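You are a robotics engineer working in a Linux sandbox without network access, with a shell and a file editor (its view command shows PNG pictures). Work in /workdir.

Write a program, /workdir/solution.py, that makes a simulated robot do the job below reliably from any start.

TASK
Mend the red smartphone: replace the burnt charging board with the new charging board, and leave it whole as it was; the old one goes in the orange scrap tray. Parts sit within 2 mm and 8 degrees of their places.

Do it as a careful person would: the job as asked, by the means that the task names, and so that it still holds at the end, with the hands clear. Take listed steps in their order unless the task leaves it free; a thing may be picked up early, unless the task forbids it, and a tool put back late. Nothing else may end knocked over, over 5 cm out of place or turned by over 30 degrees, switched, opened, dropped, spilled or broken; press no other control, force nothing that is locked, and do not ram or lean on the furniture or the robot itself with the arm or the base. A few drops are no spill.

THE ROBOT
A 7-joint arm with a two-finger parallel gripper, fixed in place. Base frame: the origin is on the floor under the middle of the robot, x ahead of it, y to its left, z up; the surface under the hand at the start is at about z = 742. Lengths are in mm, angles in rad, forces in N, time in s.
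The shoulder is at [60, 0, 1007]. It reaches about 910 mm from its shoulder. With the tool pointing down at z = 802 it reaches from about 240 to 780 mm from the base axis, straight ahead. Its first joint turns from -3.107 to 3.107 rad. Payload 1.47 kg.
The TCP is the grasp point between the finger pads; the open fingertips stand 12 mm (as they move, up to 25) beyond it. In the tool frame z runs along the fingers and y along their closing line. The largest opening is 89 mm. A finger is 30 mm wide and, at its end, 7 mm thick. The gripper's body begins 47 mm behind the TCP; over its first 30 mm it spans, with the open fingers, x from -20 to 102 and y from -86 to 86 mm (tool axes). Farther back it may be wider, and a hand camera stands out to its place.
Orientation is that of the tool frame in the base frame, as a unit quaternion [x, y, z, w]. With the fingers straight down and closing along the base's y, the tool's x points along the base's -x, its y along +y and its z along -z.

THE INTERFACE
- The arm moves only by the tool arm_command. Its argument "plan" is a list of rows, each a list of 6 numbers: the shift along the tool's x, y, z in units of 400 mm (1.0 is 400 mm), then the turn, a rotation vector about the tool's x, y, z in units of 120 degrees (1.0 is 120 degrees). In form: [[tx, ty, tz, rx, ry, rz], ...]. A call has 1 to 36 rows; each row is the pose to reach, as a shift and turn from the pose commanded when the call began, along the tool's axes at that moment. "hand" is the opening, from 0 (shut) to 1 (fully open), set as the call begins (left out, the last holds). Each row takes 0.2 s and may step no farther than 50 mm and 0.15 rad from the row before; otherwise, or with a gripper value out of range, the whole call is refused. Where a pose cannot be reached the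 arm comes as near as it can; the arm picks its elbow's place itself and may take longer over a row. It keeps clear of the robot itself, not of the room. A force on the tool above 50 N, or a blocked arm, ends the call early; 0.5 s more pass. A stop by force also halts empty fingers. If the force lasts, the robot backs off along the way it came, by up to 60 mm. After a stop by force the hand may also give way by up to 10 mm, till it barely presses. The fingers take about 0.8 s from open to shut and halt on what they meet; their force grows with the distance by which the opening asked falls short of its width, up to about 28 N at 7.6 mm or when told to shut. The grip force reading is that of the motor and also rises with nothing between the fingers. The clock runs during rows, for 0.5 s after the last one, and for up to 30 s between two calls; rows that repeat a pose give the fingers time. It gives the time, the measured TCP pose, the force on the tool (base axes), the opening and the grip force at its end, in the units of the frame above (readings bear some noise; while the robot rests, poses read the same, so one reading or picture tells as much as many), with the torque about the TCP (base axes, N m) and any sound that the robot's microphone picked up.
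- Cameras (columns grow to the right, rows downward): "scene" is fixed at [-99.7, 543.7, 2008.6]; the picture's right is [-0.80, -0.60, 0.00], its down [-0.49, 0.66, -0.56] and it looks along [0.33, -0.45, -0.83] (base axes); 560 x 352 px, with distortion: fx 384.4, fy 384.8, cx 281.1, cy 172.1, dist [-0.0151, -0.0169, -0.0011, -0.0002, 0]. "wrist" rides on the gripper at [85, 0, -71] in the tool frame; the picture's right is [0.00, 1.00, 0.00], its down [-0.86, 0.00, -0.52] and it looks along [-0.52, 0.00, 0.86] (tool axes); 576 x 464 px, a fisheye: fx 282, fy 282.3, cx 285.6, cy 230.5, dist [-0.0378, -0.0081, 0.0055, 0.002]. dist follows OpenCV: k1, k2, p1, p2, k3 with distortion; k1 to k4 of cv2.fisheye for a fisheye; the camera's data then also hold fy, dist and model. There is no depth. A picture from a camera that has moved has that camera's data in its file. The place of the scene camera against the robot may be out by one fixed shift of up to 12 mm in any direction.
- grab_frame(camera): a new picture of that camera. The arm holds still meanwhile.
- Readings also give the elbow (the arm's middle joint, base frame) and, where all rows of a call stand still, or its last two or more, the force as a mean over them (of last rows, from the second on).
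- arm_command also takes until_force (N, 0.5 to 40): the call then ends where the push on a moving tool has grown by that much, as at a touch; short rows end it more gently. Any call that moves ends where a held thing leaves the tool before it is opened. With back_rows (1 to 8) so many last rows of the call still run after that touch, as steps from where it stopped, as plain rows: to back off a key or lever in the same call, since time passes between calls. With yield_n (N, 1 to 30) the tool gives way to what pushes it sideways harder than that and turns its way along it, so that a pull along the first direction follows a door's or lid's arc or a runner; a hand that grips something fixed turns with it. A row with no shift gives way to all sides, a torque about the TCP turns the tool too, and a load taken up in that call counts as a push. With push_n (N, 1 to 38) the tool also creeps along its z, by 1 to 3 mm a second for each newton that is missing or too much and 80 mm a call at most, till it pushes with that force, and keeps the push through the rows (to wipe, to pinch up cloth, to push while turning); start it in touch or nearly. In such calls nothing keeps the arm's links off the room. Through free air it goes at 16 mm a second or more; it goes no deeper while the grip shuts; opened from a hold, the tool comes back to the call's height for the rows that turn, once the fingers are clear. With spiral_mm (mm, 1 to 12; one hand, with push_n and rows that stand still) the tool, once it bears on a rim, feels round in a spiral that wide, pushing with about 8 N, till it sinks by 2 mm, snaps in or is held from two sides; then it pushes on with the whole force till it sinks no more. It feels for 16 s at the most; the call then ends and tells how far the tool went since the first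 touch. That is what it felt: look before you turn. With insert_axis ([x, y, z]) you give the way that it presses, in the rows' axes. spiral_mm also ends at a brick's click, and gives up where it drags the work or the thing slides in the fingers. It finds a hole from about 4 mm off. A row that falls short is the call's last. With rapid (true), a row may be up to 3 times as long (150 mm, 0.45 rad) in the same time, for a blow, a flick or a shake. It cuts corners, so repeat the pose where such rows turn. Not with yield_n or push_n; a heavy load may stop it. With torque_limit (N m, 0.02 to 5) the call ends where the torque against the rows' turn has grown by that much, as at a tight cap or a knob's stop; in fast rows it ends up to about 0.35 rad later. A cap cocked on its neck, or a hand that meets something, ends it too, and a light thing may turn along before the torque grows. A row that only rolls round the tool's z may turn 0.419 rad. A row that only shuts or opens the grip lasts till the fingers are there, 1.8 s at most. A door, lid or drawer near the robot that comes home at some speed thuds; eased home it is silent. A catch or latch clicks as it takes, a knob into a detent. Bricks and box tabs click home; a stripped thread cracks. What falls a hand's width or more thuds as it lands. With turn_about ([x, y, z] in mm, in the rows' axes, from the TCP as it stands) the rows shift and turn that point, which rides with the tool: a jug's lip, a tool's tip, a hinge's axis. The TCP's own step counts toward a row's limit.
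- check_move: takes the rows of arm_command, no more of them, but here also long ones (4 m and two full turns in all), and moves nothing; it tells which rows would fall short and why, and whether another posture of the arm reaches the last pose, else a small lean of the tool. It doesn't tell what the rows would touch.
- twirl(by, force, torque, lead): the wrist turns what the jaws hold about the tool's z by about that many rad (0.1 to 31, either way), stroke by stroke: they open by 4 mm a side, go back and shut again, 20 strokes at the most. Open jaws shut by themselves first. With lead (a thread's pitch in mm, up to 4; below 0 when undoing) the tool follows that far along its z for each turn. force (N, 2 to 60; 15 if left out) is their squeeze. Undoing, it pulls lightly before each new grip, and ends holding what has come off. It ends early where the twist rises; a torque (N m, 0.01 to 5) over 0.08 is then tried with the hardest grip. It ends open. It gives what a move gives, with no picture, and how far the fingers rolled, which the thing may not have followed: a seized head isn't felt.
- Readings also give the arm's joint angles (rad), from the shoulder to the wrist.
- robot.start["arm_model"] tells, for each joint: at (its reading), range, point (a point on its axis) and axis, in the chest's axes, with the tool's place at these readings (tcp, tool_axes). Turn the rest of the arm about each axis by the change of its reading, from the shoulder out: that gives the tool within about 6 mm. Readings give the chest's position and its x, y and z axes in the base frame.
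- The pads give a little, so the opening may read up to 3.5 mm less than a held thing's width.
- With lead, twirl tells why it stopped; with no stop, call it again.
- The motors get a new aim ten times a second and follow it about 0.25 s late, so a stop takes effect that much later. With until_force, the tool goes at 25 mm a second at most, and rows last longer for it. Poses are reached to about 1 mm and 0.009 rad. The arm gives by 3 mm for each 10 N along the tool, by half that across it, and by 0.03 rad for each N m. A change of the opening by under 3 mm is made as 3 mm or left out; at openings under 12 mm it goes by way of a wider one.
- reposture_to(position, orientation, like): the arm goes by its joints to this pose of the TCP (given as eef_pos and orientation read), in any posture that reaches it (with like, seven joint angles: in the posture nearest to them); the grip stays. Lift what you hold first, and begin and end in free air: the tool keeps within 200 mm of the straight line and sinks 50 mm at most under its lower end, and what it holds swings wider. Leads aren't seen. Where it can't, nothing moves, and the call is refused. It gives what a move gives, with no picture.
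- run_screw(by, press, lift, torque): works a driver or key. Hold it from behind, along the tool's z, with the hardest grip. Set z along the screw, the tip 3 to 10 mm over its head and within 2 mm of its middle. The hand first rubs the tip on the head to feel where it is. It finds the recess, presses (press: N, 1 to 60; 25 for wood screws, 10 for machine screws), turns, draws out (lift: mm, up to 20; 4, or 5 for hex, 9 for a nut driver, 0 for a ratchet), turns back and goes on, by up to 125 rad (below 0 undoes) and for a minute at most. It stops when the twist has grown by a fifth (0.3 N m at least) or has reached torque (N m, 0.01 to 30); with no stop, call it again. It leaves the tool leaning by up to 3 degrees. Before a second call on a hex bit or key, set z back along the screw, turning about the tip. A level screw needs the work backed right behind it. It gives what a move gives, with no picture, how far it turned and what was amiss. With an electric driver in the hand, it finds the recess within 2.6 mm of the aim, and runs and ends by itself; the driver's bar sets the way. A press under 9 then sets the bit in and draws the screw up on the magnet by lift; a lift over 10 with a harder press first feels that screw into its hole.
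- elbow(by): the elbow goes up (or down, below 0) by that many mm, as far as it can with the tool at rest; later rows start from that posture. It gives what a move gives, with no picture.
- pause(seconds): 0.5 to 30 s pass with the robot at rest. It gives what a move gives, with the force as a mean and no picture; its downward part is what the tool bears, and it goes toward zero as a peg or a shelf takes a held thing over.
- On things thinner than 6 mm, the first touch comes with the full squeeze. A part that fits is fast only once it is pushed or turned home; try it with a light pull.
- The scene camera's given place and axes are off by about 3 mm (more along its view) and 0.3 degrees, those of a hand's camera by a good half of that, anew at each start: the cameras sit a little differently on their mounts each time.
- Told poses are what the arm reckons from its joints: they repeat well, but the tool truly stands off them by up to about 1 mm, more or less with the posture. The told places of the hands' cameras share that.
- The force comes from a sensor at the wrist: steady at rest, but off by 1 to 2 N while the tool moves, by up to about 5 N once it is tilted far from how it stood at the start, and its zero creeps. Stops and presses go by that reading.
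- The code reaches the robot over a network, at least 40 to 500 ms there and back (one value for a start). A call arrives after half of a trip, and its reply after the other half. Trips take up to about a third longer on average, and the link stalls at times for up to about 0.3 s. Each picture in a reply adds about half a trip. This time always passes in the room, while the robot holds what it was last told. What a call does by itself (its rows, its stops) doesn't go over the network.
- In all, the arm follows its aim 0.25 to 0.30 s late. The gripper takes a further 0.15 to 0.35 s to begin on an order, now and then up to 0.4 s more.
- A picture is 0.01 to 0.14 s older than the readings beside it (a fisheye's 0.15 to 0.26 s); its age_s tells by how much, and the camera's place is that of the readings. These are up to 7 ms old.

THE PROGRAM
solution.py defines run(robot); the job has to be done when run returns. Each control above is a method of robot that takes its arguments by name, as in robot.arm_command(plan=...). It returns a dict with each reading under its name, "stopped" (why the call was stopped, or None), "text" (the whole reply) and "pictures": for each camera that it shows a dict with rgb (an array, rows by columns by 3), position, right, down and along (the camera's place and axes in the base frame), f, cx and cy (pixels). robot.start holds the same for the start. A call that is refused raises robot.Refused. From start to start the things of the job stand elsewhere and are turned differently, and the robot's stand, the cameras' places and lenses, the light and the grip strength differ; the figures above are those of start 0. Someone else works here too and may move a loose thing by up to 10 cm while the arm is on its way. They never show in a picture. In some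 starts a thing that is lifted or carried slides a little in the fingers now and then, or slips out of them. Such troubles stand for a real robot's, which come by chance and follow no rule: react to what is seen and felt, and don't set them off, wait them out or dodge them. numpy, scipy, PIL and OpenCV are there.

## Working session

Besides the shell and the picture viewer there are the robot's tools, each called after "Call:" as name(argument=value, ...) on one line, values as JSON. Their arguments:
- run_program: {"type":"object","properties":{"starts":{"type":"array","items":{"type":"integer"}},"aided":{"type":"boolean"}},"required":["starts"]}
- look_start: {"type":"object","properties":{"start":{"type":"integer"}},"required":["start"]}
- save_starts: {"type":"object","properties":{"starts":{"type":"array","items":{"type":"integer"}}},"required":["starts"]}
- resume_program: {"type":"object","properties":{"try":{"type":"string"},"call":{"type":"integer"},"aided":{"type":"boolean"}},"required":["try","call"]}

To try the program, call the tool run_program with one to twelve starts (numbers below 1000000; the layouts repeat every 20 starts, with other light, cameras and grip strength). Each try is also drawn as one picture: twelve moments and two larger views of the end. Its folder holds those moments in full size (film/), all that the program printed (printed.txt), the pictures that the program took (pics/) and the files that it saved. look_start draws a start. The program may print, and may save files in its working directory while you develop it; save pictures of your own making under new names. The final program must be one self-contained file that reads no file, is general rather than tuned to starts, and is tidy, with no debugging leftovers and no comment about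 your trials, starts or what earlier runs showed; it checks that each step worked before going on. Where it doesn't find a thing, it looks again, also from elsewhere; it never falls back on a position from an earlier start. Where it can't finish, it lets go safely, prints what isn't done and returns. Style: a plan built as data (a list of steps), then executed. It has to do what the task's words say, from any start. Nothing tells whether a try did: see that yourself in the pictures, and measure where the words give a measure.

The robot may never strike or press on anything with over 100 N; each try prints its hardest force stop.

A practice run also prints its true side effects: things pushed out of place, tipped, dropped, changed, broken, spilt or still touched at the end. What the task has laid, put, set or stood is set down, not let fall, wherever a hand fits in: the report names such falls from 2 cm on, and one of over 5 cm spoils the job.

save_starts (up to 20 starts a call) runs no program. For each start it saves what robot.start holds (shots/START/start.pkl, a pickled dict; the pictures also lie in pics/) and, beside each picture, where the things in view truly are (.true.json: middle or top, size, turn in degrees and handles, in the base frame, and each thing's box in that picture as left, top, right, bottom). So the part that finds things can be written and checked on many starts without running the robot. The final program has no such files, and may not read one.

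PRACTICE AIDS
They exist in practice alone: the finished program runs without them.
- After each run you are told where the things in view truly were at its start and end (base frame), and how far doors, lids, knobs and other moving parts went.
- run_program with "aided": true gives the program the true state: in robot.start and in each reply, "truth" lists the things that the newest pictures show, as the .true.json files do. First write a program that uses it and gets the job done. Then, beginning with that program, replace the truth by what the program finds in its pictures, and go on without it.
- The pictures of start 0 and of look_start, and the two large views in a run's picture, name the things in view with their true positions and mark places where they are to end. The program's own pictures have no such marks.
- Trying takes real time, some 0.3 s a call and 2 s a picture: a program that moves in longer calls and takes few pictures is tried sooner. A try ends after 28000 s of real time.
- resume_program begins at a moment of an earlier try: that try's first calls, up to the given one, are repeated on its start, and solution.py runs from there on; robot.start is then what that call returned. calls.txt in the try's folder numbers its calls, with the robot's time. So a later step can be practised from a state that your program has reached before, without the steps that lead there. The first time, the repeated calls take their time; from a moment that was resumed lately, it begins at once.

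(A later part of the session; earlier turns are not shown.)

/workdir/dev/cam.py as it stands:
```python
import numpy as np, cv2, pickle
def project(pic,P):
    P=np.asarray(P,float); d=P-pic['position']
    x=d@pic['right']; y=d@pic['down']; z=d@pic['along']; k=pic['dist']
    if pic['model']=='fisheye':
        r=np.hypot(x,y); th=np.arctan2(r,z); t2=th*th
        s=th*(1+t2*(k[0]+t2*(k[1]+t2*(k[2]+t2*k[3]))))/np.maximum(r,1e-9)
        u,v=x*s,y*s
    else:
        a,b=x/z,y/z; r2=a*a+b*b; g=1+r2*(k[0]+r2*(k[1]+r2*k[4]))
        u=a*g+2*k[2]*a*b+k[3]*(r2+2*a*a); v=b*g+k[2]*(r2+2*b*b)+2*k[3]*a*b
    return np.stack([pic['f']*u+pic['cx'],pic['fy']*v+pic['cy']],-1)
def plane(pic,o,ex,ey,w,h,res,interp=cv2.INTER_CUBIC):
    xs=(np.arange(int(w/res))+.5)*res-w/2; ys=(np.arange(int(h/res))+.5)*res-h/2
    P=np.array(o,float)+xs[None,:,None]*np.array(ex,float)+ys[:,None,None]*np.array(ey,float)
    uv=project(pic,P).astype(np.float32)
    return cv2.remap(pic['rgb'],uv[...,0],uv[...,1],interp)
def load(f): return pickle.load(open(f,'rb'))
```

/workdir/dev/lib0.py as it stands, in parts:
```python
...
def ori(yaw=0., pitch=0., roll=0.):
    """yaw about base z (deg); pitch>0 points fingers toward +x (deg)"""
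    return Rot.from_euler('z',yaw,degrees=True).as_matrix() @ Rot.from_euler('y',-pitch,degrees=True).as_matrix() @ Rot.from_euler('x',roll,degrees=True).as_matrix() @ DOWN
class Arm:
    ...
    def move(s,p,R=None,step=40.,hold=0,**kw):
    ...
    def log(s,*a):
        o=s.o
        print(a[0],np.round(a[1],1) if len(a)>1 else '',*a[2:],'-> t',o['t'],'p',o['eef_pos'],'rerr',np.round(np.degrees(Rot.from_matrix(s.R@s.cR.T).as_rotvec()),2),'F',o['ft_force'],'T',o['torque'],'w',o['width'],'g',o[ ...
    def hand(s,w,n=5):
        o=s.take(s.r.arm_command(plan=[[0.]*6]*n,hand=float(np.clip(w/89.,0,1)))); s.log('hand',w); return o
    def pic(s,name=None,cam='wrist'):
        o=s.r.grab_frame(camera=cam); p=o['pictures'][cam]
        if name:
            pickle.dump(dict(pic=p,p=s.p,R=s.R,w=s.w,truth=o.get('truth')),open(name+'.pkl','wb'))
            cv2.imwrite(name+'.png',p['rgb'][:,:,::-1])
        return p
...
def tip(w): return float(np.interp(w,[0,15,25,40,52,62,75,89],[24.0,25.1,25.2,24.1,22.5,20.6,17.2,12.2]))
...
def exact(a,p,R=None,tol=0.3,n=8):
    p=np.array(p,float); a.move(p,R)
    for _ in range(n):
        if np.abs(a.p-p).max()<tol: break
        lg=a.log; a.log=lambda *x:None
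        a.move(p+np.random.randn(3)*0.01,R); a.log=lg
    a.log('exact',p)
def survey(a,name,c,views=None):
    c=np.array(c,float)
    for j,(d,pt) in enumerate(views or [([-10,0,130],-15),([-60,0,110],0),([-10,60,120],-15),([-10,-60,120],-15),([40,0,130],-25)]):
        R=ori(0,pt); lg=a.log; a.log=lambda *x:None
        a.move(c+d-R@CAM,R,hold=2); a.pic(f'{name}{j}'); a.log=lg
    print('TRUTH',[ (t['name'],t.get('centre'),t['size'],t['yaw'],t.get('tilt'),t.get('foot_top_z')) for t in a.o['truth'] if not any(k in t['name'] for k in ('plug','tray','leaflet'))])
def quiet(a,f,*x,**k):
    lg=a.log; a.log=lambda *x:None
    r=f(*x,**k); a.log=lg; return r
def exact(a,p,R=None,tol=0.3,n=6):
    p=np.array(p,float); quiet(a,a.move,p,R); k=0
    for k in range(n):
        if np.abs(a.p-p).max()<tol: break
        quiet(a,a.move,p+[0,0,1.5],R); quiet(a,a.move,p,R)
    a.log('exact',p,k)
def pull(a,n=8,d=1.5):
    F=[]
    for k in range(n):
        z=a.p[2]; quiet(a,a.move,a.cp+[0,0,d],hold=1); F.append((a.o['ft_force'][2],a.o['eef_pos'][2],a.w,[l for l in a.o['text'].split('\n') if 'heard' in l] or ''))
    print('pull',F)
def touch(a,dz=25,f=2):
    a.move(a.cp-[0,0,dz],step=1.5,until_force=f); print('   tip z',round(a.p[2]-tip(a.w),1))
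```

View /workdir/view/a.png

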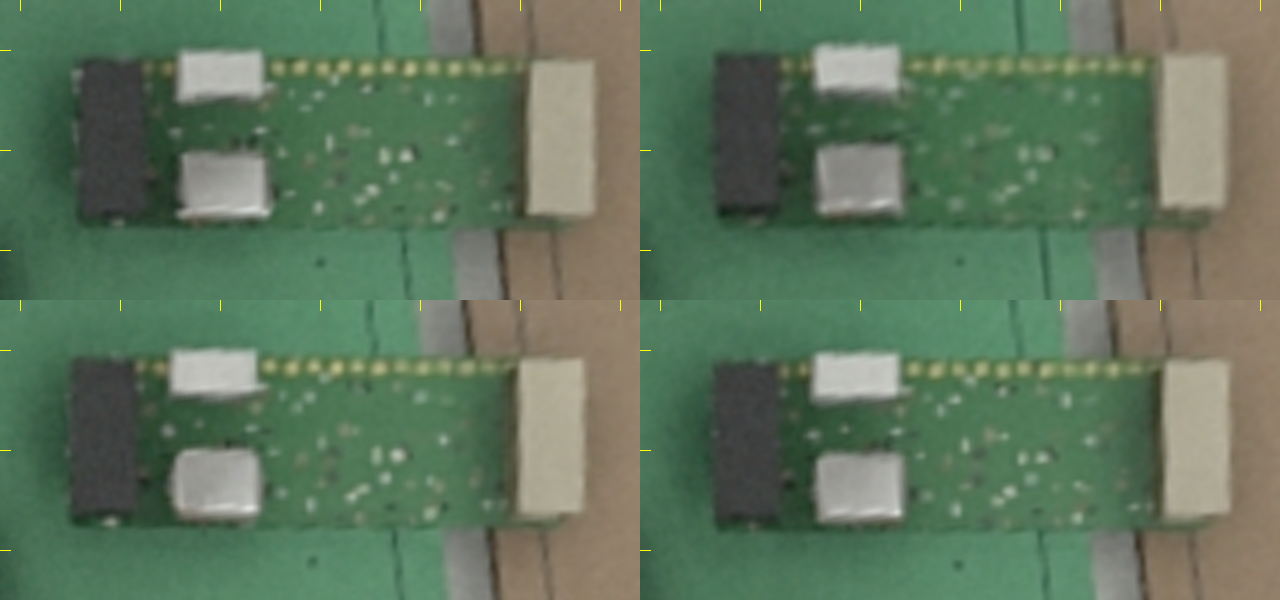

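View /workdir/view/b.png

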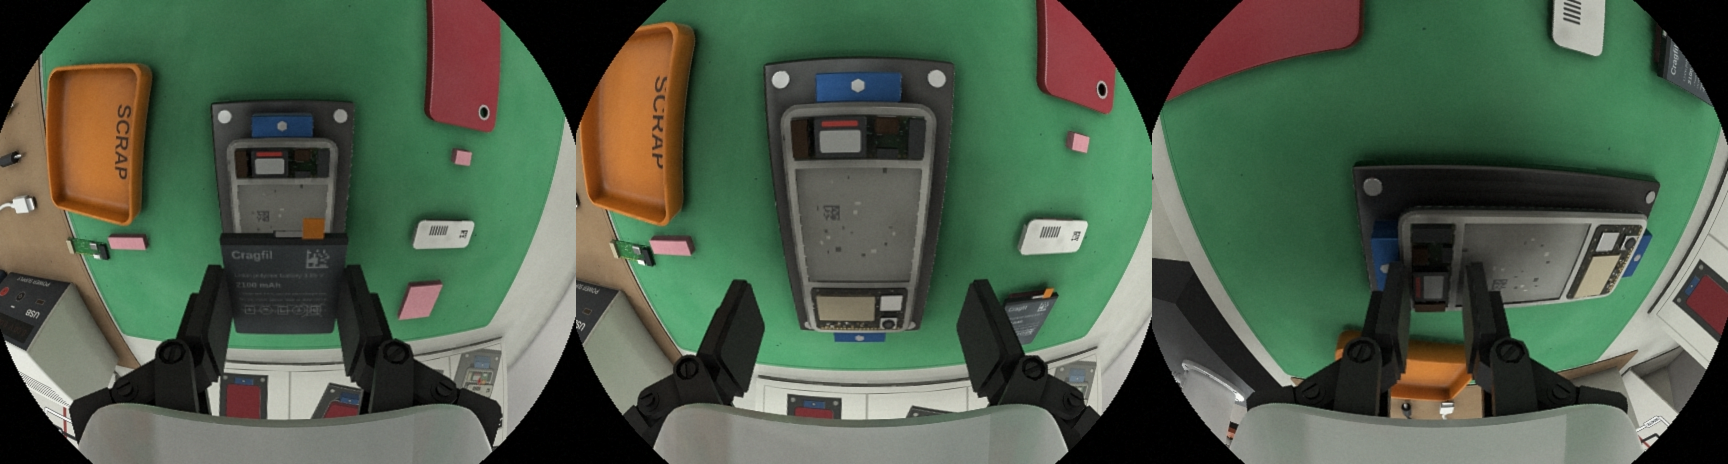

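```bash
cd /workdir; tail -n +104 runs/007_start1/calls.txt | head -26| awk '{printf "%s:%s:%s ",$1,$2,substr($4,1,4)}'; python3 - <<'EOF'
import sys,json; sys.path.insert(0,'dev')
from cam import *
ims=[]
for i in (0,3,4,7,12,19):
    s=load(f'shots/{i}/start.pkl'); p=s['pictures']['wrist']
    T={t['name']:t for c in ('scene','wrist') for t in json.load(open(f'shots/{i}/pics/000_{c}.true.json'))['things']}
    c=np.array(T['battery cover']['centre']); print(i,c,T['red plug']['centre'])
    im=plane(p,[c[0],c[1]-30,742],[0,-1,0],[-1,0,0],580,500,1.0)[:,:,::-1].copy()
    for y in range(-300,251,50): cv2.line(im,(260-y,0),(260-y,10 if y else 25),(0,255,255),1)
    for x in range(-250,251,50): cv2.line(im,(0,250-x),(10 if x else 25,250-x),(0,255,255),1)
    ims.append(im)
cv2.imwrite('view/a.png',np.vstack([np.hstack(ims[:3]),np.hstack(ims[3:])]))
EOF
```

```text
104:131.5:arm_ 105:133.7:arm_ 106:135.7:arm_ 107:138.5:arm_ 108:138.7:grab 109:140.4:arm_ 110:140.7:grab 111:142.4:arm_ 112:142.6:grab 113:144.3:arm_ 114:144.6:grab 115:146.3:arm_ 116:146.5:grab 117:148.8:arm_ 118:149.0:grab 119:150.7:arm_ 120:150.9:grab 121:152.3:arm_ 122:152.6:grab 123:154.0:arm_ 124:154.2:grab 125:155.9:arm_ 126:156.2:grab 127:158.8:arm_ 128:162.1:arm_ 129:164.8:arm_ 0 [470. 400. 769.] [300.0, 144.0, 748.0]
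3 [520. 300. 769.] [350.0, 44.0, 748.0]
4 [520. 450. 769.] [350.0, 194.0, 748.0]
7 [620. 400. 769.] [450.0, 144.0, 748.0]
12 [570. 450. 769.] [400.0, 194.0, 748.0]
19 [570. 350. 769.] [400.0, 94.0, 748.0]
```

View /workdir/view/a.png

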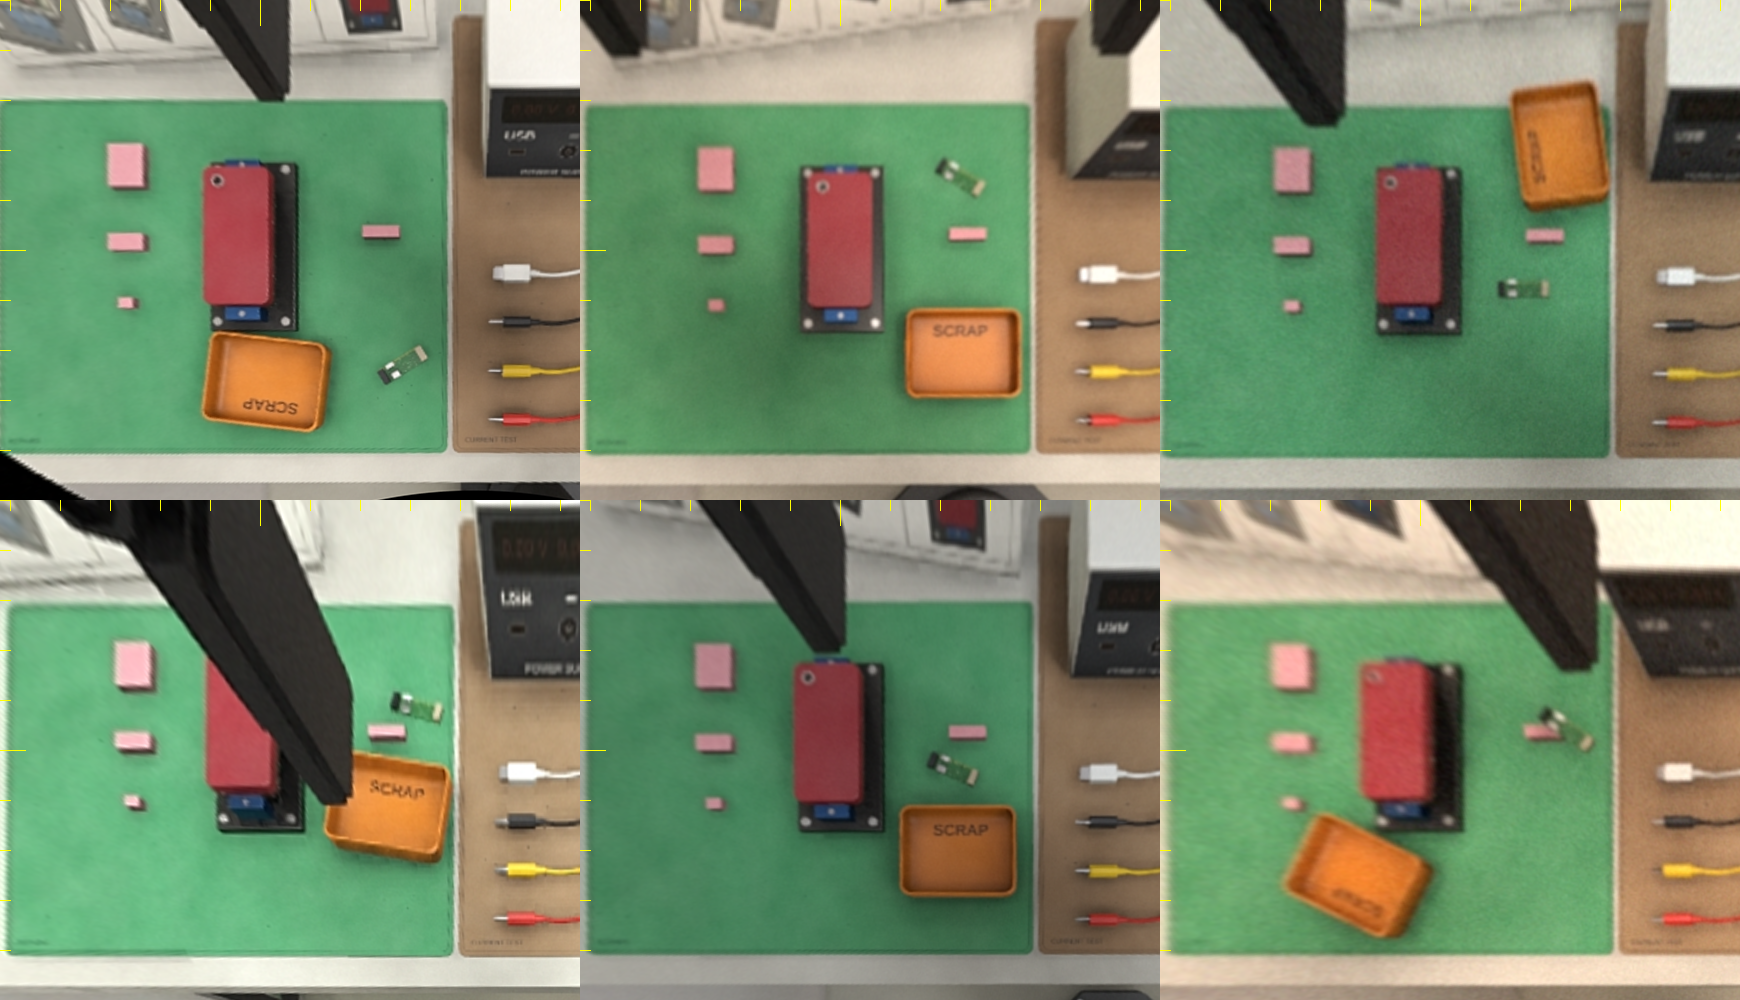

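```bash
cd /workdir
cat > dev/e6.py <<'EOF'
def run(robot):
    a=Arm(robot)
    a.move([420,293,850],ori(0,0))
    a.move([420,293,850],ori(-90,0),hand=24/89)
    a.move([420,293,800],hold=2); a.cp+=a.p-a.cp
    exact(a,[420,293,800]); a.pic('sp0'); touch(a); a.pic('sp1')
    a.move([420,293,800]); a.hand(16,6)
    exact(a,[420,293,800]); touch(a); a.pic('sp2')
    a.move([420,293,800]); a.hand(21,6)
    exact(a,[420,293,767.2+25.2])
    a.hand(0,7); a.pic('sp3')
    pull(a)
    a.move(a.cp+[0,0,30],hold=2); a.pic('sp4')
    print([ (t['name'],t.get('centre'),t['yaw'],t.get('tilt'),t.get('foot_top_z')) for t in a.o['truth'] if any(k in t['name'] for k in ('burnt','speaker'))])
EOF
cat dev/lib0.py dev/e6.py > solution.py
```

```text
(no output)
```

Call:
resume_program(try="007_start1", call=116, aided=true)

```text
start 1: the program ran to its end; ended at 208 s after 51 calls; force stops 0; side effects: none; picture: runs/008_start1/film.png
truly, at the start (base frame, mm): new charging board middle [495.0, 122.0, 744.0], turned -96.0 degrees; battery cover middle [470.0, 300.0, 769.0], turned -90.0 degrees; orange scrap tray top [400.0, 168.0, 746.0], turned -14.0 degrees; scrap tray middle [400.0, 168.0, 752.0], turned -14.0 degrees; white plug middle [444.0, 42.0, 746.0], turned 0.0 degrees; black plug middle [396.0, 44.0, 748.0], turned 0.0 degrees; yellow plug middle [348.0, 44.0, 748.0], turned 0.0 degrees; red plug middle [300.0, 44.0, 748.0], turned 0.0 degrees; leaflet middle [745.0, 404.0, 873.0], turned -92.0 degrees
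truly, at the end (base frame, mm): new charging board middle [495.0, 122.0, 744.0], turned -96.0 degrees; used battery middle [551.0, 425.0, 751.0], turned -90.0 degrees; ringer speaker middle [431.0, 296.0, 769.0], turned -54.0 degrees; bottom cover middle [476.0, 425.0, 748.0], turned -90.0 degrees; battery cover middle [330.0, 421.0, 746.0], turned -90.0 degrees; burnt charging board middle [421.0, 300.0, 768.0], turned -90.0 degrees; orange scrap tray top [400.0, 168.0, 746.0], turned -14.0 degrees; scrap tray middle [400.0, 168.0, 752.0], turned -14.0 degrees; black plug middle [396.0, 44.0, 748.0], turned 0.0 degrees; white plug middle [444.0, 42.0, 746.0], turned 0.0 degrees; yellow plug middle [348.0, 44.0, 748.0], turned 0.0 degrees; red plug middle [300.0, 44.0, 748.0], turned 0.0 degrees; leaflet middle [745.0, 404.0, 873.0], turned -92.0 degrees
move [420 293 850] {} t 148.0 [420.1, 292.1, 849.5] F [-0.4, -0.5, 0.3] w 88.9 g 0.1  
move [420 293 850] {'hand': 0.2696629213483146} t 151.4 [420.2, 292.6, 850.2] F [0.0, -0.6, 0.0] w 23.8 g 0.1  
move [420 293 800] {} t 153.0 [419.8, 292.8, 799.8] F [0.19, -0.18, -0.28] w 23.8 g 0.1  
exact [420. 293. 800.] 5 t 165.8 [420.2, 293.4, 800.6] F [-0.5, -0.1, 0.1] w 23.8 g 0.1  
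move [420. 293. 775.] {'until_force': 2} t 168.7 [420.9, 293.5, 790.6] F [0.3, -0.1, 0.3] w 23.8 g 0.0 stopped in row 9: the force on the tool changed by as much as was aske 
   tip z 765.4
move [420 293 800] {} t 170.0 [419.5, 292.3, 800.1] F [-0.2, -0.5, 0.1] w 23.8 g 0.0  
hand 16 t 172.4 [419.4, 292.3, 800.2] F [-0.26, -0.41, 0.02] w 15.5 g 0.1  
exact [420. 293. 800.] 5 t 185.2 [419.6, 292.5, 800.2] F [0.1, -0.4, 0.2] w 15.5 g 0.0  
move [420. 293. 775.] {'until_force': 2} t 187.3 [419.8, 292.9, 793.4] F [-0.5, 0.1, 0.7] w 15.5 g 0.0 stopped in row 7: the force on the tool changed by as much as was aske 
   tip z 768.3
move [420 293 800] {} t 188.7 [419.5, 292.5, 800.0] F [-0.2, -0.2, 0.2] w 15.5 g 0.0  
hand 21 t 191.1 [419.6, 292.6, 800.2] F [-0.21, -0.25, 0.15] w 20.9 g 0.1  
exact [420.  293.  792.4] 0 t 192.1 [419.9, 292.9, 792.6] F [-0.3, -0.1, 0.3] w 20.9 g 0.1  
hand 0 t 194.9 [419.8, 292.9, 794.6] F [-0.47, -0.58, 3.13] w 14.8 g 27.5  ['heard: pop']
pull [(3.4, 795.0, 14.8, ''), (1.3, 795.1, 14.8, ''), (0.3, 796.1, 14.8, ''), (0.4, 798.0, 14.8, ''), (0.3, 799.1, 14.8, ''), (0.2, 800.9, 14.8, ''), (0.4, 802.0, 14.8, ''), (0.2, 803.8, 0.0, '')]
move [419.6 292.4 833.8] {} t 207.4 [419.3, 292.0, 833.6] F [-0.42, -0.56, 0.41] w 0.0 g 22.3  
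[('ringer speaker', [431.0, 296.0, 769.0], -54.0, 0, [767.0, 771.0]), ('burnt charging board', [421.0, 300.0, 768.0], -90.0, 0, [765.0, 770.0])]
```

```bash
cd /workdir; cat runs/008_start1/printed.txt | cut -c1-330|head -8; tail -1 runs/008_start1/calls.txt; python3 - <<'EOF'
import sys; sys.path.insert(0,'dev')
from cam import *
r='runs/008_start1/'
im=[cv2.resize((255*(cv2.imread(r+n+'.png')[200:400,200:380]/255.)**.55).astype(np.uint8),None,fx=2.4,fy=2.4,interpolation=cv2.INTER_CUBIC) for n in ('sp1','sp2','sp3','sp4')]
cv2.imwrite('view/b.png',np.hstack(im))
EOF
```

```text
move [420 293 850] {} t 148.0 [420.1, 292.1, 849.5] F [-0.4, -0.5, 0.3] w 88.9 g 0.1  
move [420 293 850] {'hand': 0.2696629213483146} t 151.4 [420.2, 292.6, 850.2] F [0.0, -0.6, 0.0] w 23.8 g 0.1  
move [420 293 800] {} t 153.0 [419.8, 292.8, 799.8] F [0.19, -0.18, -0.28] w 23.8 g 0.1  
exact [420. 293. 800.] 5 t 165.8 [420.2, 293.4, 800.6] F [-0.5, -0.1, 0.1] w 23.8 g 0.1  
move [420. 293. 775.] {'until_force': 2} t 168.7 [420.9, 293.5, 790.6] F [0.3, -0.1, 0.3] w 23.8 g 0.0 stopped in row 9: the force on the tool changed by as much as was aske 
   tip z 765.4
move [420 293 800] {} t 170.0 [419.5, 292.3, 800.1] F [-0.2, -0.5, 0.1] w 23.8 g 0.0  
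hand 16 t 172.4 [419.4, 292.3, 800.2] F [-0.26, -0.41, 0.02] w 15.5 g 0.1  
167 207.6 s grab_frame
```

View /workdir/view/b.png

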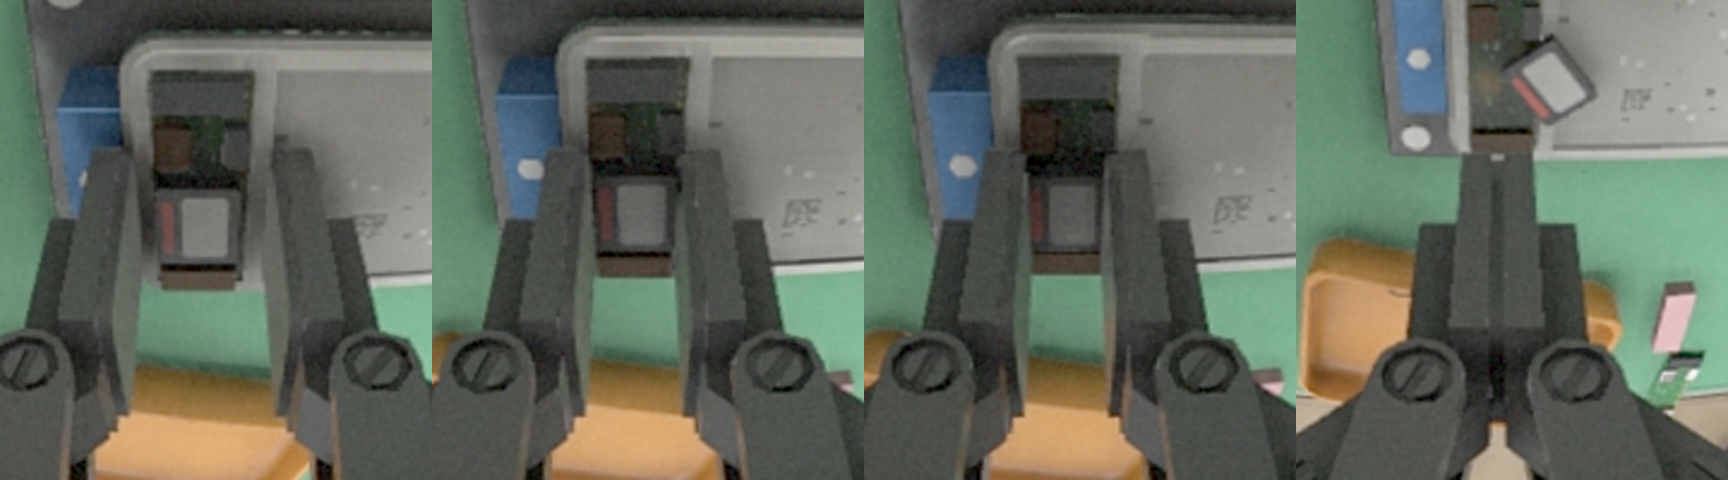

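```bash
cd /workdir; cat > dev/e7.py <<'EOF'
def run(robot):
    a=Arm(robot); a.log=lambda *x:None
    rng=np.random.default_rng(0); L=[]
    a.move([420,293,850],ori(0,0))
    for s in [0.1,0.25,0.5,1,3,10]:
        for k in range(16):
            d=rng.normal(size=3); d*=s/np.linalg.norm(d)
            hold=(k>=8)*2
            a.move(a.cp+d,hold=hold); L.append([s,hold,*a.cp,*a.p,*np.degrees(Rot.from_matrix(a.R@a.cR.T).as_rotvec())])
    for k in range(8):
        a.move([420,293,850]); L.append([0,0,*a.cp,*a.p,0,0,0])
        a.move([420,293,852]); L.append([0,0,*a.cp,*a.p,0,0,0])
    np.save('L.npy',np.array(L))
EOF
cat dev/lib0.py dev/e7.py > solution.py
```

```text
(no output)
```

Call:
run_program(starts=[1], aided=true)

```text
start 1: the program ran to its end; ended at 132 s after 113 calls; force stops 0; side effects: none; picture: runs/009_start1/film.png
truly, at the start (base frame, mm): new charging board middle [495.0, 122.0, 744.0], turned -96.0 degrees; battery cover middle [470.0, 300.0, 769.0], turned -90.0 degrees; orange scrap tray top [400.0, 168.0, 746.0], turned -14.0 degrees; scrap tray middle [400.0, 168.0, 752.0], turned -14.0 degrees; white plug middle [444.0, 42.0, 746.0], turned 0.0 degrees; black plug middle [396.0, 44.0, 748.0], turned 0.0 degrees; yellow plug middle [348.0, 44.0, 748.0], turned 0.0 degrees; red plug middle [300.0, 44.0, 748.0], turned 0.0 degrees; leaflet middle [745.0, 404.0, 873.0], turned -92.0 degrees
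truly, at the end (base frame, mm): new charging board middle [495.0, 122.0, 744.0], turned -96.0 degrees; battery cover middle [470.0, 300.0, 769.0], turned -90.0 degrees; orange scrap tray top [400.0, 168.0, 746.0], turned -14.0 degrees; scrap tray middle [400.0, 168.0, 752.0], turned -14.0 degrees; black plug middle [396.0, 44.0, 748.0], turned 0.0 degrees; white plug middle [444.0, 42.0, 746.0], turned 0.0 degrees; yellow plug middle [348.0, 44.0, 748.0], turned 0.0 degrees; red plug middle [300.0, 44.0, 748.0], turned 0.0 degrees; leaflet middle [745.0, 404.0, 873.0], turned -92.0 degrees
```

```bash
cd /workdir; python3 - <<'EOF'
import numpy as np
np.set_printoptions(precision=2,suppress=True,linewidth=150)
L=np.load('runs/009_start1/L.npy'); E=L[:,5:8]-L[:,2:5]; dC=np.diff(L[:,2:5],axis=0,prepend=L[:1,2:5]); dP=np.diff(L[:,5:8],axis=0,prepend=L[:1,5:8]); dE=dP-dC
for i in range(0,112,8):
    s=slice(i,i+8); print(L[i,:2],'mean',E[s].mean(0),'sd',E[s].std(0),'step err rms',np.sqrt((dE[s]**2).mean(0)),'gain',round((dP[s]*dC[s]).sum()/(dC[s]**2).sum(),2),'rot sd',L[s,8:].std(0))
print(np.hstack([dC,dP,E])[32:44])
EOF
```

```text
[0.1 0. ] mean [-0.48 -0.01 -0.08] sd [0.08 0.04 0.04] step err rms [0.07 0.06 0.03] gain 0.0 rot sd [0. 0. 0.]
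[0.1 2. ] mean [-0.47  0.04 -0.1 ] sd [0.06 0.03 0.1 ] step err rms [0.07 0.04 0.05] gain 0.0 rot sd [0. 0. 0.]
[0.25 0.  ] mean [-0.26 -0.01  0.3 ] sd [0.21 0.12 0.25] step err rms [0.21 0.15 0.33] gain 0.17 rot sd [0. 0. 0.]
[0.25 2.  ] mean [ 0.21 -0.16 -0.09] sd [0.17 0.15 0.12] step err rms [0.14 0.14 0.16] gain 0.0 rot sd [0. 0. 0.]
[0.5 0. ] mean [-0.07  0.31  0.23] sd [0.33 0.32 0.31] step err rms [0.42 0.44 0.47] gain 0.71 rot sd [0.   0.   0.04]
[0.5 2. ] mean [-0.27 -0.11  0.14] sd [0.17 0.34 0.32] step err rms [0.34 0.51 0.22] gain 0.7 rot sd [0. 0. 0.]
[1. 0.] mean [-0.1   0.17  0.27] sd [0.32 0.35 0.41] step err rms [0.35 0.62 0.69] gain 0.65 rot sd [0. 0. 0.]
[1. 2.] mean [-0.18  0.05  0.31] sd [0.3  0.3  0.33] step err rms [0.44 0.41 0.58] gain 0.89 rot sd [0. 0. 0.]
[3. 0.] mean [-0.28  0.25  0.24] sd [0.36 0.26 0.5 ] step err rms [0.55 0.39 0.7 ] gain 0.95 rot sd [0.   0.06 0.06]
[3. 2.] mean [0.02 0.06 0.31] sd [0.25 0.31 0.26] step err rms [0.31 0.59 0.45] gain 1.03 rot sd [0.   0.   0.06]
[10.  0.] mean [-0.12  0.08  0.37] sd [0.23 0.21 0.47] step err rms [0.42 0.34 0.71] gain 1.0 rot sd [0.   0.06 0.05]
[10.  2.] mean [-0.18 -0.09  0.52] sd [0.33 0.11 0.18] step err rms [0.45 0.15 0.31] gain 1.0 rot sd [0. 0. 0.]
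[0. 0.] mean [ 0.19 -0.04  0.69] sd [0.17 0.14 0.3 ] step err rms [0.31 0.15 0.45] gain 1.01 rot sd [0. 0. 0.]
[0. 0.] mean [-0.01 -0.13  0.44] sd [0.15 0.04 0.21] step err rms [0.27 0.09 0.36] gain 1.16 rot sd [0. 0. 0.]
[[ 0.05 -0.2  -0.46  0.    0.    0.    0.39 -0.2   0.13]
 [-0.39  0.14  0.28 -0.7   0.8   0.2   0.08  0.46  0.05]
 [-0.06 -0.39  0.31 -0.8  -0.6   1.   -0.66  0.24  0.74]
 [-0.4  -0.22  0.2  -0.1   0.   -0.2  -0.35  0.47  0.34]
 [-0.48  0.08 -0.12  0.    0.    0.    0.12  0.39  0.47]
 [ 0.23 -0.16  0.42  0.    0.    0.   -0.1   0.54  0.05]
 [ 0.2  -0.22  0.41  0.    0.    0.   -0.3   0.76 -0.36]
 [ 0.23  0.26  0.36  0.8  -0.7   1.1   0.27 -0.2   0.38]
 [ 0.34  0.36  0.03 -0.2   0.1  -0.2  -0.27 -0.47  0.15]
 [-0.44 -0.04 -0.24 -0.7   0.4   0.   -0.53 -0.03  0.39]
 [-0.46  0.08 -0.18  0.    0.    0.   -0.07 -0.11  0.57]
 [-0.35 -0.35  0.09 -0.4  -0.8   0.   -0.12 -0.56  0.48]]
```

```bash
cd /workdir; cat >> dev/lib0.py <<'EOF'
def exact(a,p,R=None,tol=0.25,n=10):
    p=np.array(p,float); quiet(a,a.move,p,R); k=0
    for k in range(n):
        e=a.p-p
        if np.abs(e[:2]).max()<tol: break
        a.cp=a.cp+0.4*(a.p-a.cp)
        quiet(a,a.move,p+[0,0,1.2*((k+1)%2)],R)
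    a.log('exact',p,k)
def tr(a,*keys):
    print('TRUTH',[ (t['name'],t.get('centre'),t['yaw'],t.get('tilt'),t.get('foot_top_z')) for t in a.o['truth'] if any(k in t['name'] for k in keys)])
EOF
cat > dev/e8.py <<'EOF'
def run(robot):
    a=Arm(robot); a.log=lambda *x:None
    R=ori(-90,PITCH)
    # corner = lowest finger corner
    s=np.sign(PITCH)
    off=R@np.array([15*s,0,25.2])
    c=np.array([420,300+YC,0.])
    a.move([420,293,850],ori(0,0))
    a.move([420,293,850],ori(-90,0),hand=22/89)
    a.move(c+[0,0,780]-off,R,hold=2)
    exact(a,c+[0,0,772]-off); del a.log
    a.move(a.cp-[0,0,12],step=1.5,until_force=2); z=a.p[2]+off[2]; print('rim',z)
    a.move([a.cp[0],a.cp[1],z+H-off[2]]); print('h',a.p[2]+off[2]-z)
    a.hand(W,7); a.pic('sp3'); print('h',a.p[2]+off[2]-z)
    pull(a)
    a.move(a.cp+[0,0,30],hold=2); a.pic('sp4')
    tr(a,'burnt','speaker')
EOF
(cat dev/lib0.py; echo "PITCH,YC,H,W=0,-11,2.3,0"; cat dev/e8.py) > solution.py
```

```text
(no output)
```

Call:
resume_program(try="007_start1", call=116, aided=true)

```text
start 1: the program ran to its end; ended at 172 s after 19 calls; force stops 0; side effects: none; picture: runs/010_start1/film.png
truly, at the start (base frame, mm): new charging board middle [495.0, 122.0, 744.0], turned -96.0 degrees; battery cover middle [470.0, 300.0, 769.0], turned -90.0 degrees; orange scrap tray top [400.0, 168.0, 746.0], turned -14.0 degrees; scrap tray middle [400.0, 168.0, 752.0], turned -14.0 degrees; white plug middle [444.0, 42.0, 746.0], turned 0.0 degrees; black plug middle [396.0, 44.0, 748.0], turned 0.0 degrees; yellow plug middle [348.0, 44.0, 748.0], turned 0.0 degrees; red plug middle [300.0, 44.0, 748.0], turned 0.0 degrees; leaflet middle [745.0, 404.0, 873.0], turned -92.0 degrees
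truly, at the end (base frame, mm): new charging board middle [495.0, 122.0, 744.0], turned -96.0 degrees; used battery middle [551.0, 425.0, 751.0], turned -90.0 degrees; ringer speaker middle [420.0, 293.0, 769.0], turned -90.0 degrees; bottom cover middle [476.0, 425.0, 748.0], turned -90.0 degrees; battery cover middle [330.0, 421.0, 746.0], turned -90.0 degrees; burnt charging board middle [420.0, 300.0, 768.0], turned -90.0 degrees; orange scrap tray top [400.0, 168.0, 746.0], turned -14.0 degrees; scrap tray middle [400.0, 168.0, 752.0], turned -14.0 degrees; black plug middle [396.0, 44.0, 748.0], turned 0.0 degrees; white plug middle [444.0, 42.0, 746.0], turned 0.0 degrees; yellow plug middle [348.0, 44.0, 748.0], turned 0.0 degrees; red plug middle [300.0, 44.0, 748.0], turned 0.0 degrees; leaflet middle [745.0, 404.0, 873.0], turned -92.0 degrees
move [420.  289.  786.4] {'until_force': 2} t 157.0 [420.3, 289.2, 792.0] F [-0.3, -0.4, 0.6] w 21.6 g 0.0 stopped in row 6: the force on the tool changed by as much as was aske 
rim 766.8
move [420.3 289.2 794.3] {} t 158.0 [420.1, 289.1, 794.2] F [0.0, -0.3, 0.1] w 21.6 g 0.0  
h 2.2000000000000455
hand 0 t 160.8 [420.2, 289.3, 794.7] F [-0.09, 0.02, 1.03] w 0.0 g 22.0  
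h 2.7000000000000455
pull [(-0.1, 795.7, 0.0, ''), (0.3, 797.0, 0.0, ''), (0.3, 798.8, 0.0, ''), (0.1, 799.7, 0.0, ''), (0.0, 802.0, 0.0, ''), (0.0, 803.0, 0.0, ''), (0.2, 805.1, 0.0, ''), (0.2, 806.0, 0.0, '')]
move [420.3 288.7 836.2] {} t 172.0 [420.4, 289.0, 836.2] F [-0.09, -0.6, 0.48] w 0.0 g 22.4  
TRUTH [('ringer speaker', [420.0, 293.0, 769.0], -90.0, 0, [767.0, 770.0]), ('burnt charging board', [420.0, 300.0, 768.0], -90.0, 0, [765.0, 770.0])]
```

```bash
cd /workdir; (cat dev/lib0.py; echo "PITCH,YC,H,W=-9,-16,2.2,0"; cat dev/e8.py) > solution.py
```

```text
(no output)
```

Call:
resume_program(try="007_start1", call=116, aided=true)

```text
start 1: the program ran to its end; ended at 181 s after 28 calls; force stops 0; side effects: none; picture: runs/011_start1/film.png
truly, at the start (base frame, mm): new charging board middle [495.0, 122.0, 744.0], turned -96.0 degrees; battery cover middle [470.0, 300.0, 769.0], turned -90.0 degrees; orange scrap tray top [400.0, 168.0, 746.0], turned -14.0 degrees; scrap tray middle [400.0, 168.0, 752.0], turned -14.0 degrees; white plug middle [444.0, 42.0, 746.0], turned 0.0 degrees; black plug middle [396.0, 44.0, 748.0], turned 0.0 degrees; yellow plug middle [348.0, 44.0, 748.0], turned 0.0 degrees; red plug middle [300.0, 44.0, 748.0], turned 0.0 degrees; leaflet middle [745.0, 404.0, 873.0], turned -92.0 degrees
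truly, at the end (base frame, mm): new charging board middle [495.0, 122.0, 744.0], turned -96.0 degrees; used battery middle [551.0, 425.0, 751.0], turned -90.0 degrees; ringer speaker middle [420.0, 294.0, 770.0], turned -81.0 degrees; bottom cover middle [476.0, 425.0, 748.0], turned -90.0 degrees; battery cover middle [330.0, 421.0, 746.0], turned -90.0 degrees; burnt charging board middle [421.0, 300.0, 768.0], turned -90.0 degrees; orange scrap tray top [400.0, 168.0, 746.0], turned -14.0 degrees; scrap tray middle [400.0, 168.0, 752.0], turned -14.0 degrees; black plug middle [396.0, 44.0, 748.0], turned 0.0 degrees; white plug middle [444.0, 42.0, 746.0], turned 0.0 degrees; yellow plug middle [348.0, 44.0, 748.0], turned 0.0 degrees; red plug middle [300.0, 44.0, 748.0], turned 0.0 degrees; leaflet middle [745.0, 404.0, 873.0], turned -92.0 degrees
move [420.  294.9 787.2] {'until_force': 2} t 165.7 [420.3, 294.6, 794.2] F [-0.8, -0.3, 0.9] w 21.2 g 0.2 stopped in row 6: the force on the tool changed by as much as was aske 
rim 766.9637368413992
move [420.3 294.6 796.4] {} t 166.7 [420.3, 294.6, 796.1] F [-0.1, -0.4, 0.1] w 21.6 g 0.1  
h 1.8999999999998636
hand 0 t 169.5 [420.1, 294.5, 796.0] F [-0.26, -0.35, 0.28] w 14.4 g 28.2  
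h 1.7999999999999545
pull [(-4.5, 796.1, 14.4, ''), (0.4, 799.4, 0.0, ['heard: pop']), (0.4, 800.4, 0.0, ''), (0.2, 802.6, 0.0, ''), (0.1, 804.7, 0.0, ''), (0.0, 805.7, 0.0, ''), (0.0, 807.6, 0.0, ''), (-0.1, 808.4, 0.0, '')]
move [420.  294.6 838.4] {} t 180.7 [420.2, 294.7, 838.7] F [-0.24, -0.81, 0.66] w 0.0 g 22.8  
TRUTH [('ringer speaker', [420.0, 294.0, 770.0], -81.0, 0, [768.0, 772.0]), ('burnt charging board', [421.0, 300.0, 768.0], -90.0, 0, [765.0, 770.0])]
```

```bash
cd /workdir; (cat dev/lib0.py; echo "PITCH,YC,H,W=0,-11,0.3,0"; cat dev/e8.py) > solution.py
```

```text
(no output)
```

Call:
resume_program(try="007_start1", call=116, aided=true)

```text
start 1: the program ran to its end; ended at 172 s after 19 calls; force stops 0; side effects: pr burnt is still touched; pr speaker is still touched; picture: runs/012_start1/film.png
truly, at the start (base frame, mm): new charging board middle [495.0, 122.0, 744.0], turned -96.0 degrees; battery cover middle [470.0, 300.0, 769.0], turned -90.0 degrees; orange scrap tray top [400.0, 168.0, 746.0], turned -14.0 degrees; scrap tray middle [400.0, 168.0, 752.0], turned -14.0 degrees; white plug middle [444.0, 42.0, 746.0], turned 0.0 degrees; black plug middle [396.0, 44.0, 748.0], turned 0.0 degrees; yellow plug middle [348.0, 44.0, 748.0], turned 0.0 degrees; red plug middle [300.0, 44.0, 748.0], turned 0.0 degrees; leaflet middle [745.0, 404.0, 873.0], turned -92.0 degrees
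truly, at the end (base frame, mm): new charging board middle [495.0, 122.0, 744.0], turned -96.0 degrees; used battery middle [551.0, 425.0, 751.0], turned -90.0 degrees; ringer speaker middle [420.0, 293.0, 811.0], turned -90.0 degrees; bottom cover middle [476.0, 425.0, 748.0], turned -90.0 degrees; battery cover middle [330.0, 421.0, 746.0], turned -90.0 degrees; burnt charging board middle [420.0, 300.0, 810.0], turned -90.0 degrees; orange scrap tray top [400.0, 168.0, 746.0], turned -14.0 degrees; scrap tray middle [400.0, 168.0, 752.0], turned -14.0 degrees; black plug middle [396.0, 44.0, 748.0], turned 0.0 degrees; white plug middle [444.0, 42.0, 746.0], turned 0.0 degrees; yellow plug middle [348.0, 44.0, 748.0], turned 0.0 degrees; red plug middle [300.0, 44.0, 748.0], turned 0.0 degrees; leaflet middle [745.0, 404.0, 873.0], turned -92.0 degrees
move [420.  289.  786.4] {'until_force': 2} t 157.0 [420.3, 289.2, 792.0] F [-0.3, -0.4, 0.6] w 21.6 g 0.0 stopped in row 6: the force on the tool changed by as much as was aske 
rim 766.8
move [420.3 289.2 792.3] {} t 158.0 [420.3, 289.2, 792.0] F [-0.2, -0.4, 0.3] w 21.6 g 0.1  
h 0.0
hand 0 t 160.8 [420.1, 289.1, 792.1] F [-0.68, -0.68, 0.65] w 14.8 g 27.3  
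h 0.10000000000002274
pull [(-5.2, 792.1, 14.8, ''), (-8.4, 792.1, 14.8, ''), (-0.5, 796.9, 14.8, ['heard: pop']), (-0.1, 797.9, 14.8, ''), (-0.2, 800.1, 14.8, ''), (0.0, 801.1, 14.8, ''), (-0.3, 803.2, 14.8, ''), (-0.2, 804.1, 14.8, '')]
move [420.3 289.2 834.3] {} t 172.0 [419.9, 288.7, 834.1] F [-0.18, -0.67, 0.49] w 14.8 g 27.8  
TRUTH [('ringer speaker', [420.0, 293.0, 811.0], -90.0, 0, [809.0, 812.0]), ('burnt charging board', [420.0, 300.0, 810.0], -90.0, 0, [807.0, 812.0])]
```

```bash
cd /workdir; (cat dev/lib0.py; echo "PITCH,YC,H,W=-7,-16,0.2,0"; cat dev/e8.py) > solution.py
```

```text
(no output)
```

Call:
resume_program(try="007_start1", call=116, aided=true)

```text
start 1: the program ran to its end; ended at 177 s after 23 calls; force stops 0; side effects: pr speaker is still touched; picture: runs/013_start1/film.png
truly, at the start (base frame, mm): new charging board middle [495.0, 122.0, 744.0], turned -96.0 degrees; battery cover middle [470.0, 300.0, 769.0], turned -90.0 degrees; orange scrap tray top [400.0, 168.0, 746.0], turned -14.0 degrees; scrap tray middle [400.0, 168.0, 752.0], turned -14.0 degrees; white plug middle [444.0, 42.0, 746.0], turned 0.0 degrees; black plug middle [396.0, 44.0, 748.0], turned 0.0 degrees; yellow plug middle [348.0, 44.0, 748.0], turned 0.0 degrees; red plug middle [300.0, 44.0, 748.0], turned 0.0 degrees; leaflet middle [745.0, 404.0, 873.0], turned -92.0 degrees
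truly, at the end (base frame, mm): new charging board middle [495.0, 122.0, 744.0], turned -96.0 degrees; used battery middle [551.0, 425.0, 751.0], turned -90.0 degrees; ringer speaker middle [420.0, 293.0, 811.0], turned -90.0 degrees; bottom cover middle [476.0, 425.0, 748.0], turned -90.0 degrees; battery cover middle [330.0, 421.0, 746.0], turned -90.0 degrees; burnt charging board middle [420.0, 300.0, 768.0], turned -90.0 degrees; orange scrap tray top [400.0, 168.0, 746.0], turned -14.0 degrees; scrap tray middle [400.0, 168.0, 752.0], turned -14.0 degrees; black plug middle [396.0, 44.0, 748.0], turned 0.0 degrees; white plug middle [444.0, 42.0, 746.0], turned 0.0 degrees; yellow plug middle [348.0, 44.0, 748.0], turned 0.0 degrees; red plug middle [300.0, 44.0, 748.0], turned 0.0 degrees; leaflet middle [745.0, 404.0, 873.0], turned -92.0 degrees
move [420.  295.8 788. ] {'until_force': 2} t 160.8 [419.6, 295.7, 793.7] F [-0.3, -0.9, 0.6] w 21.2 g 0.0 stopped in row 6: the force on the tool changed by as much as was aske 
rim 766.8597968275615
move [419.6 295.7 793.9] {} t 161.8 [419.8, 295.8, 793.7] F [-0.1, -0.6, 0.2] w 21.6 g 0.2  
h 0.0
hand 0 t 164.6 [420.0, 295.8, 793.9] F [0.42, -0.59, 0.39] w 14.8 g 28.1  
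h 0.1999999999999318
pull [(-2.3, 793.9, 14.8, ''), (-6.8, 793.9, 14.8, ''), (-0.2, 798.3, 14.8, ['heard: pop']), (0.0, 800.3, 14.8, ''), (0.0, 801.2, 14.8, ''), (0.1, 803.3, 14.8, ''), (0.2, 804.4, 14.8, ''), (0.2, 806.3, 14.8, '')]
move [419.6 295.7 835.9] {} t 176.0 [420.0, 295.9, 836.2] F [-0.53, -0.66, 0.28] w 14.8 g 27.7  
TRUTH [('ringer speaker', [420.0, 294.0, 811.0], -90.0, 0, [809.0, 813.0]), ('burnt charging board', [420.0, 300.0, 768.0], -90.0, 0, [765.0, 770.0])]
```

```bash
cd /workdir
tail -1 runs/013_start1/calls.txt; cat > dev/e9.py <<'EOF'
def press(a,n=10,d=1.0,fmax=30):
    F=[]
    for k in range(n):
        quiet(a,a.move,a.cp-[0,0,d],hold=1); h=[l for l in a.o['text'].split('\n') if 'heard' in l]
        F.append((a.o['ft_force'][2],round(a.p[2]-tip(a.w),1),*h))
        if a.f[2]>fmax: break
    print('press',F)
def run(robot):
    a=Arm(robot); a.cR=ori(-90,-7); a.cR=a.R.copy()
    R=ori(-90,-7)
    quiet(a,a.move,[330,330,836],R); quiet(a,a.move,[330,330,778]); touch(a); quiet(a,a.hand,24); quiet(a,a.move,[330,330,850]); tr(a,'speaker')
    quiet(a,a.move,[420,300,850],ori(0,0),hand=55/89)
    exact(a,[420,300,794]); touch(a); a.hand(0,7); a.pic('hb0'); pull(a,6)
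    quiet(a,a.move,a.cp+[0,0,40]); a.pic('hb1')
    quiet(a,a.move,[400,168,830]); quiet(a,a.move,[400,168,780]); touch(a); quiet(a,a.hand,56); quiet(a,a.move,[400,168,850],hand=1); tr(a,'burnt')
    survey(a,'t',[420,300,768],[([-20,0,105],0),([-60,0,100],0),([-10,40,105],0),([-10,-40,105],0)])
    quiet(a,a.move,[495,122,860],ori(-6,0),hand=58/89)
    exact(a,[495,122.3,775]); touch(a); quiet(a,a.move,a.cp+[0,0,1.8+tip(50)-tip(58)]); a.hand(0,7); a.pic('hn0')
    quiet(a,a.move,a.cp+[0,0,70]); a.pic('hn1'); tr(a,'new'); print(a.p)
    quiet(a,a.move,[420,300,830],ori(0,0)); exact(a,[420.3,300,796]); a.pic('hn2'); tr(a,'new')
    touch(a); tr(a,'new'); press(a,8,fmax=22); tr(a,'new')
    a.hand(56); quiet(a,a.move,[420,300,830]); tr(a,'new')
    survey(a,'u',[420,300,768],[([-20,0,105],0)])
EOF
cat dev/lib0.py dev/e9.py > solution.py
```

```text
139 176.2 s grab_frame
```

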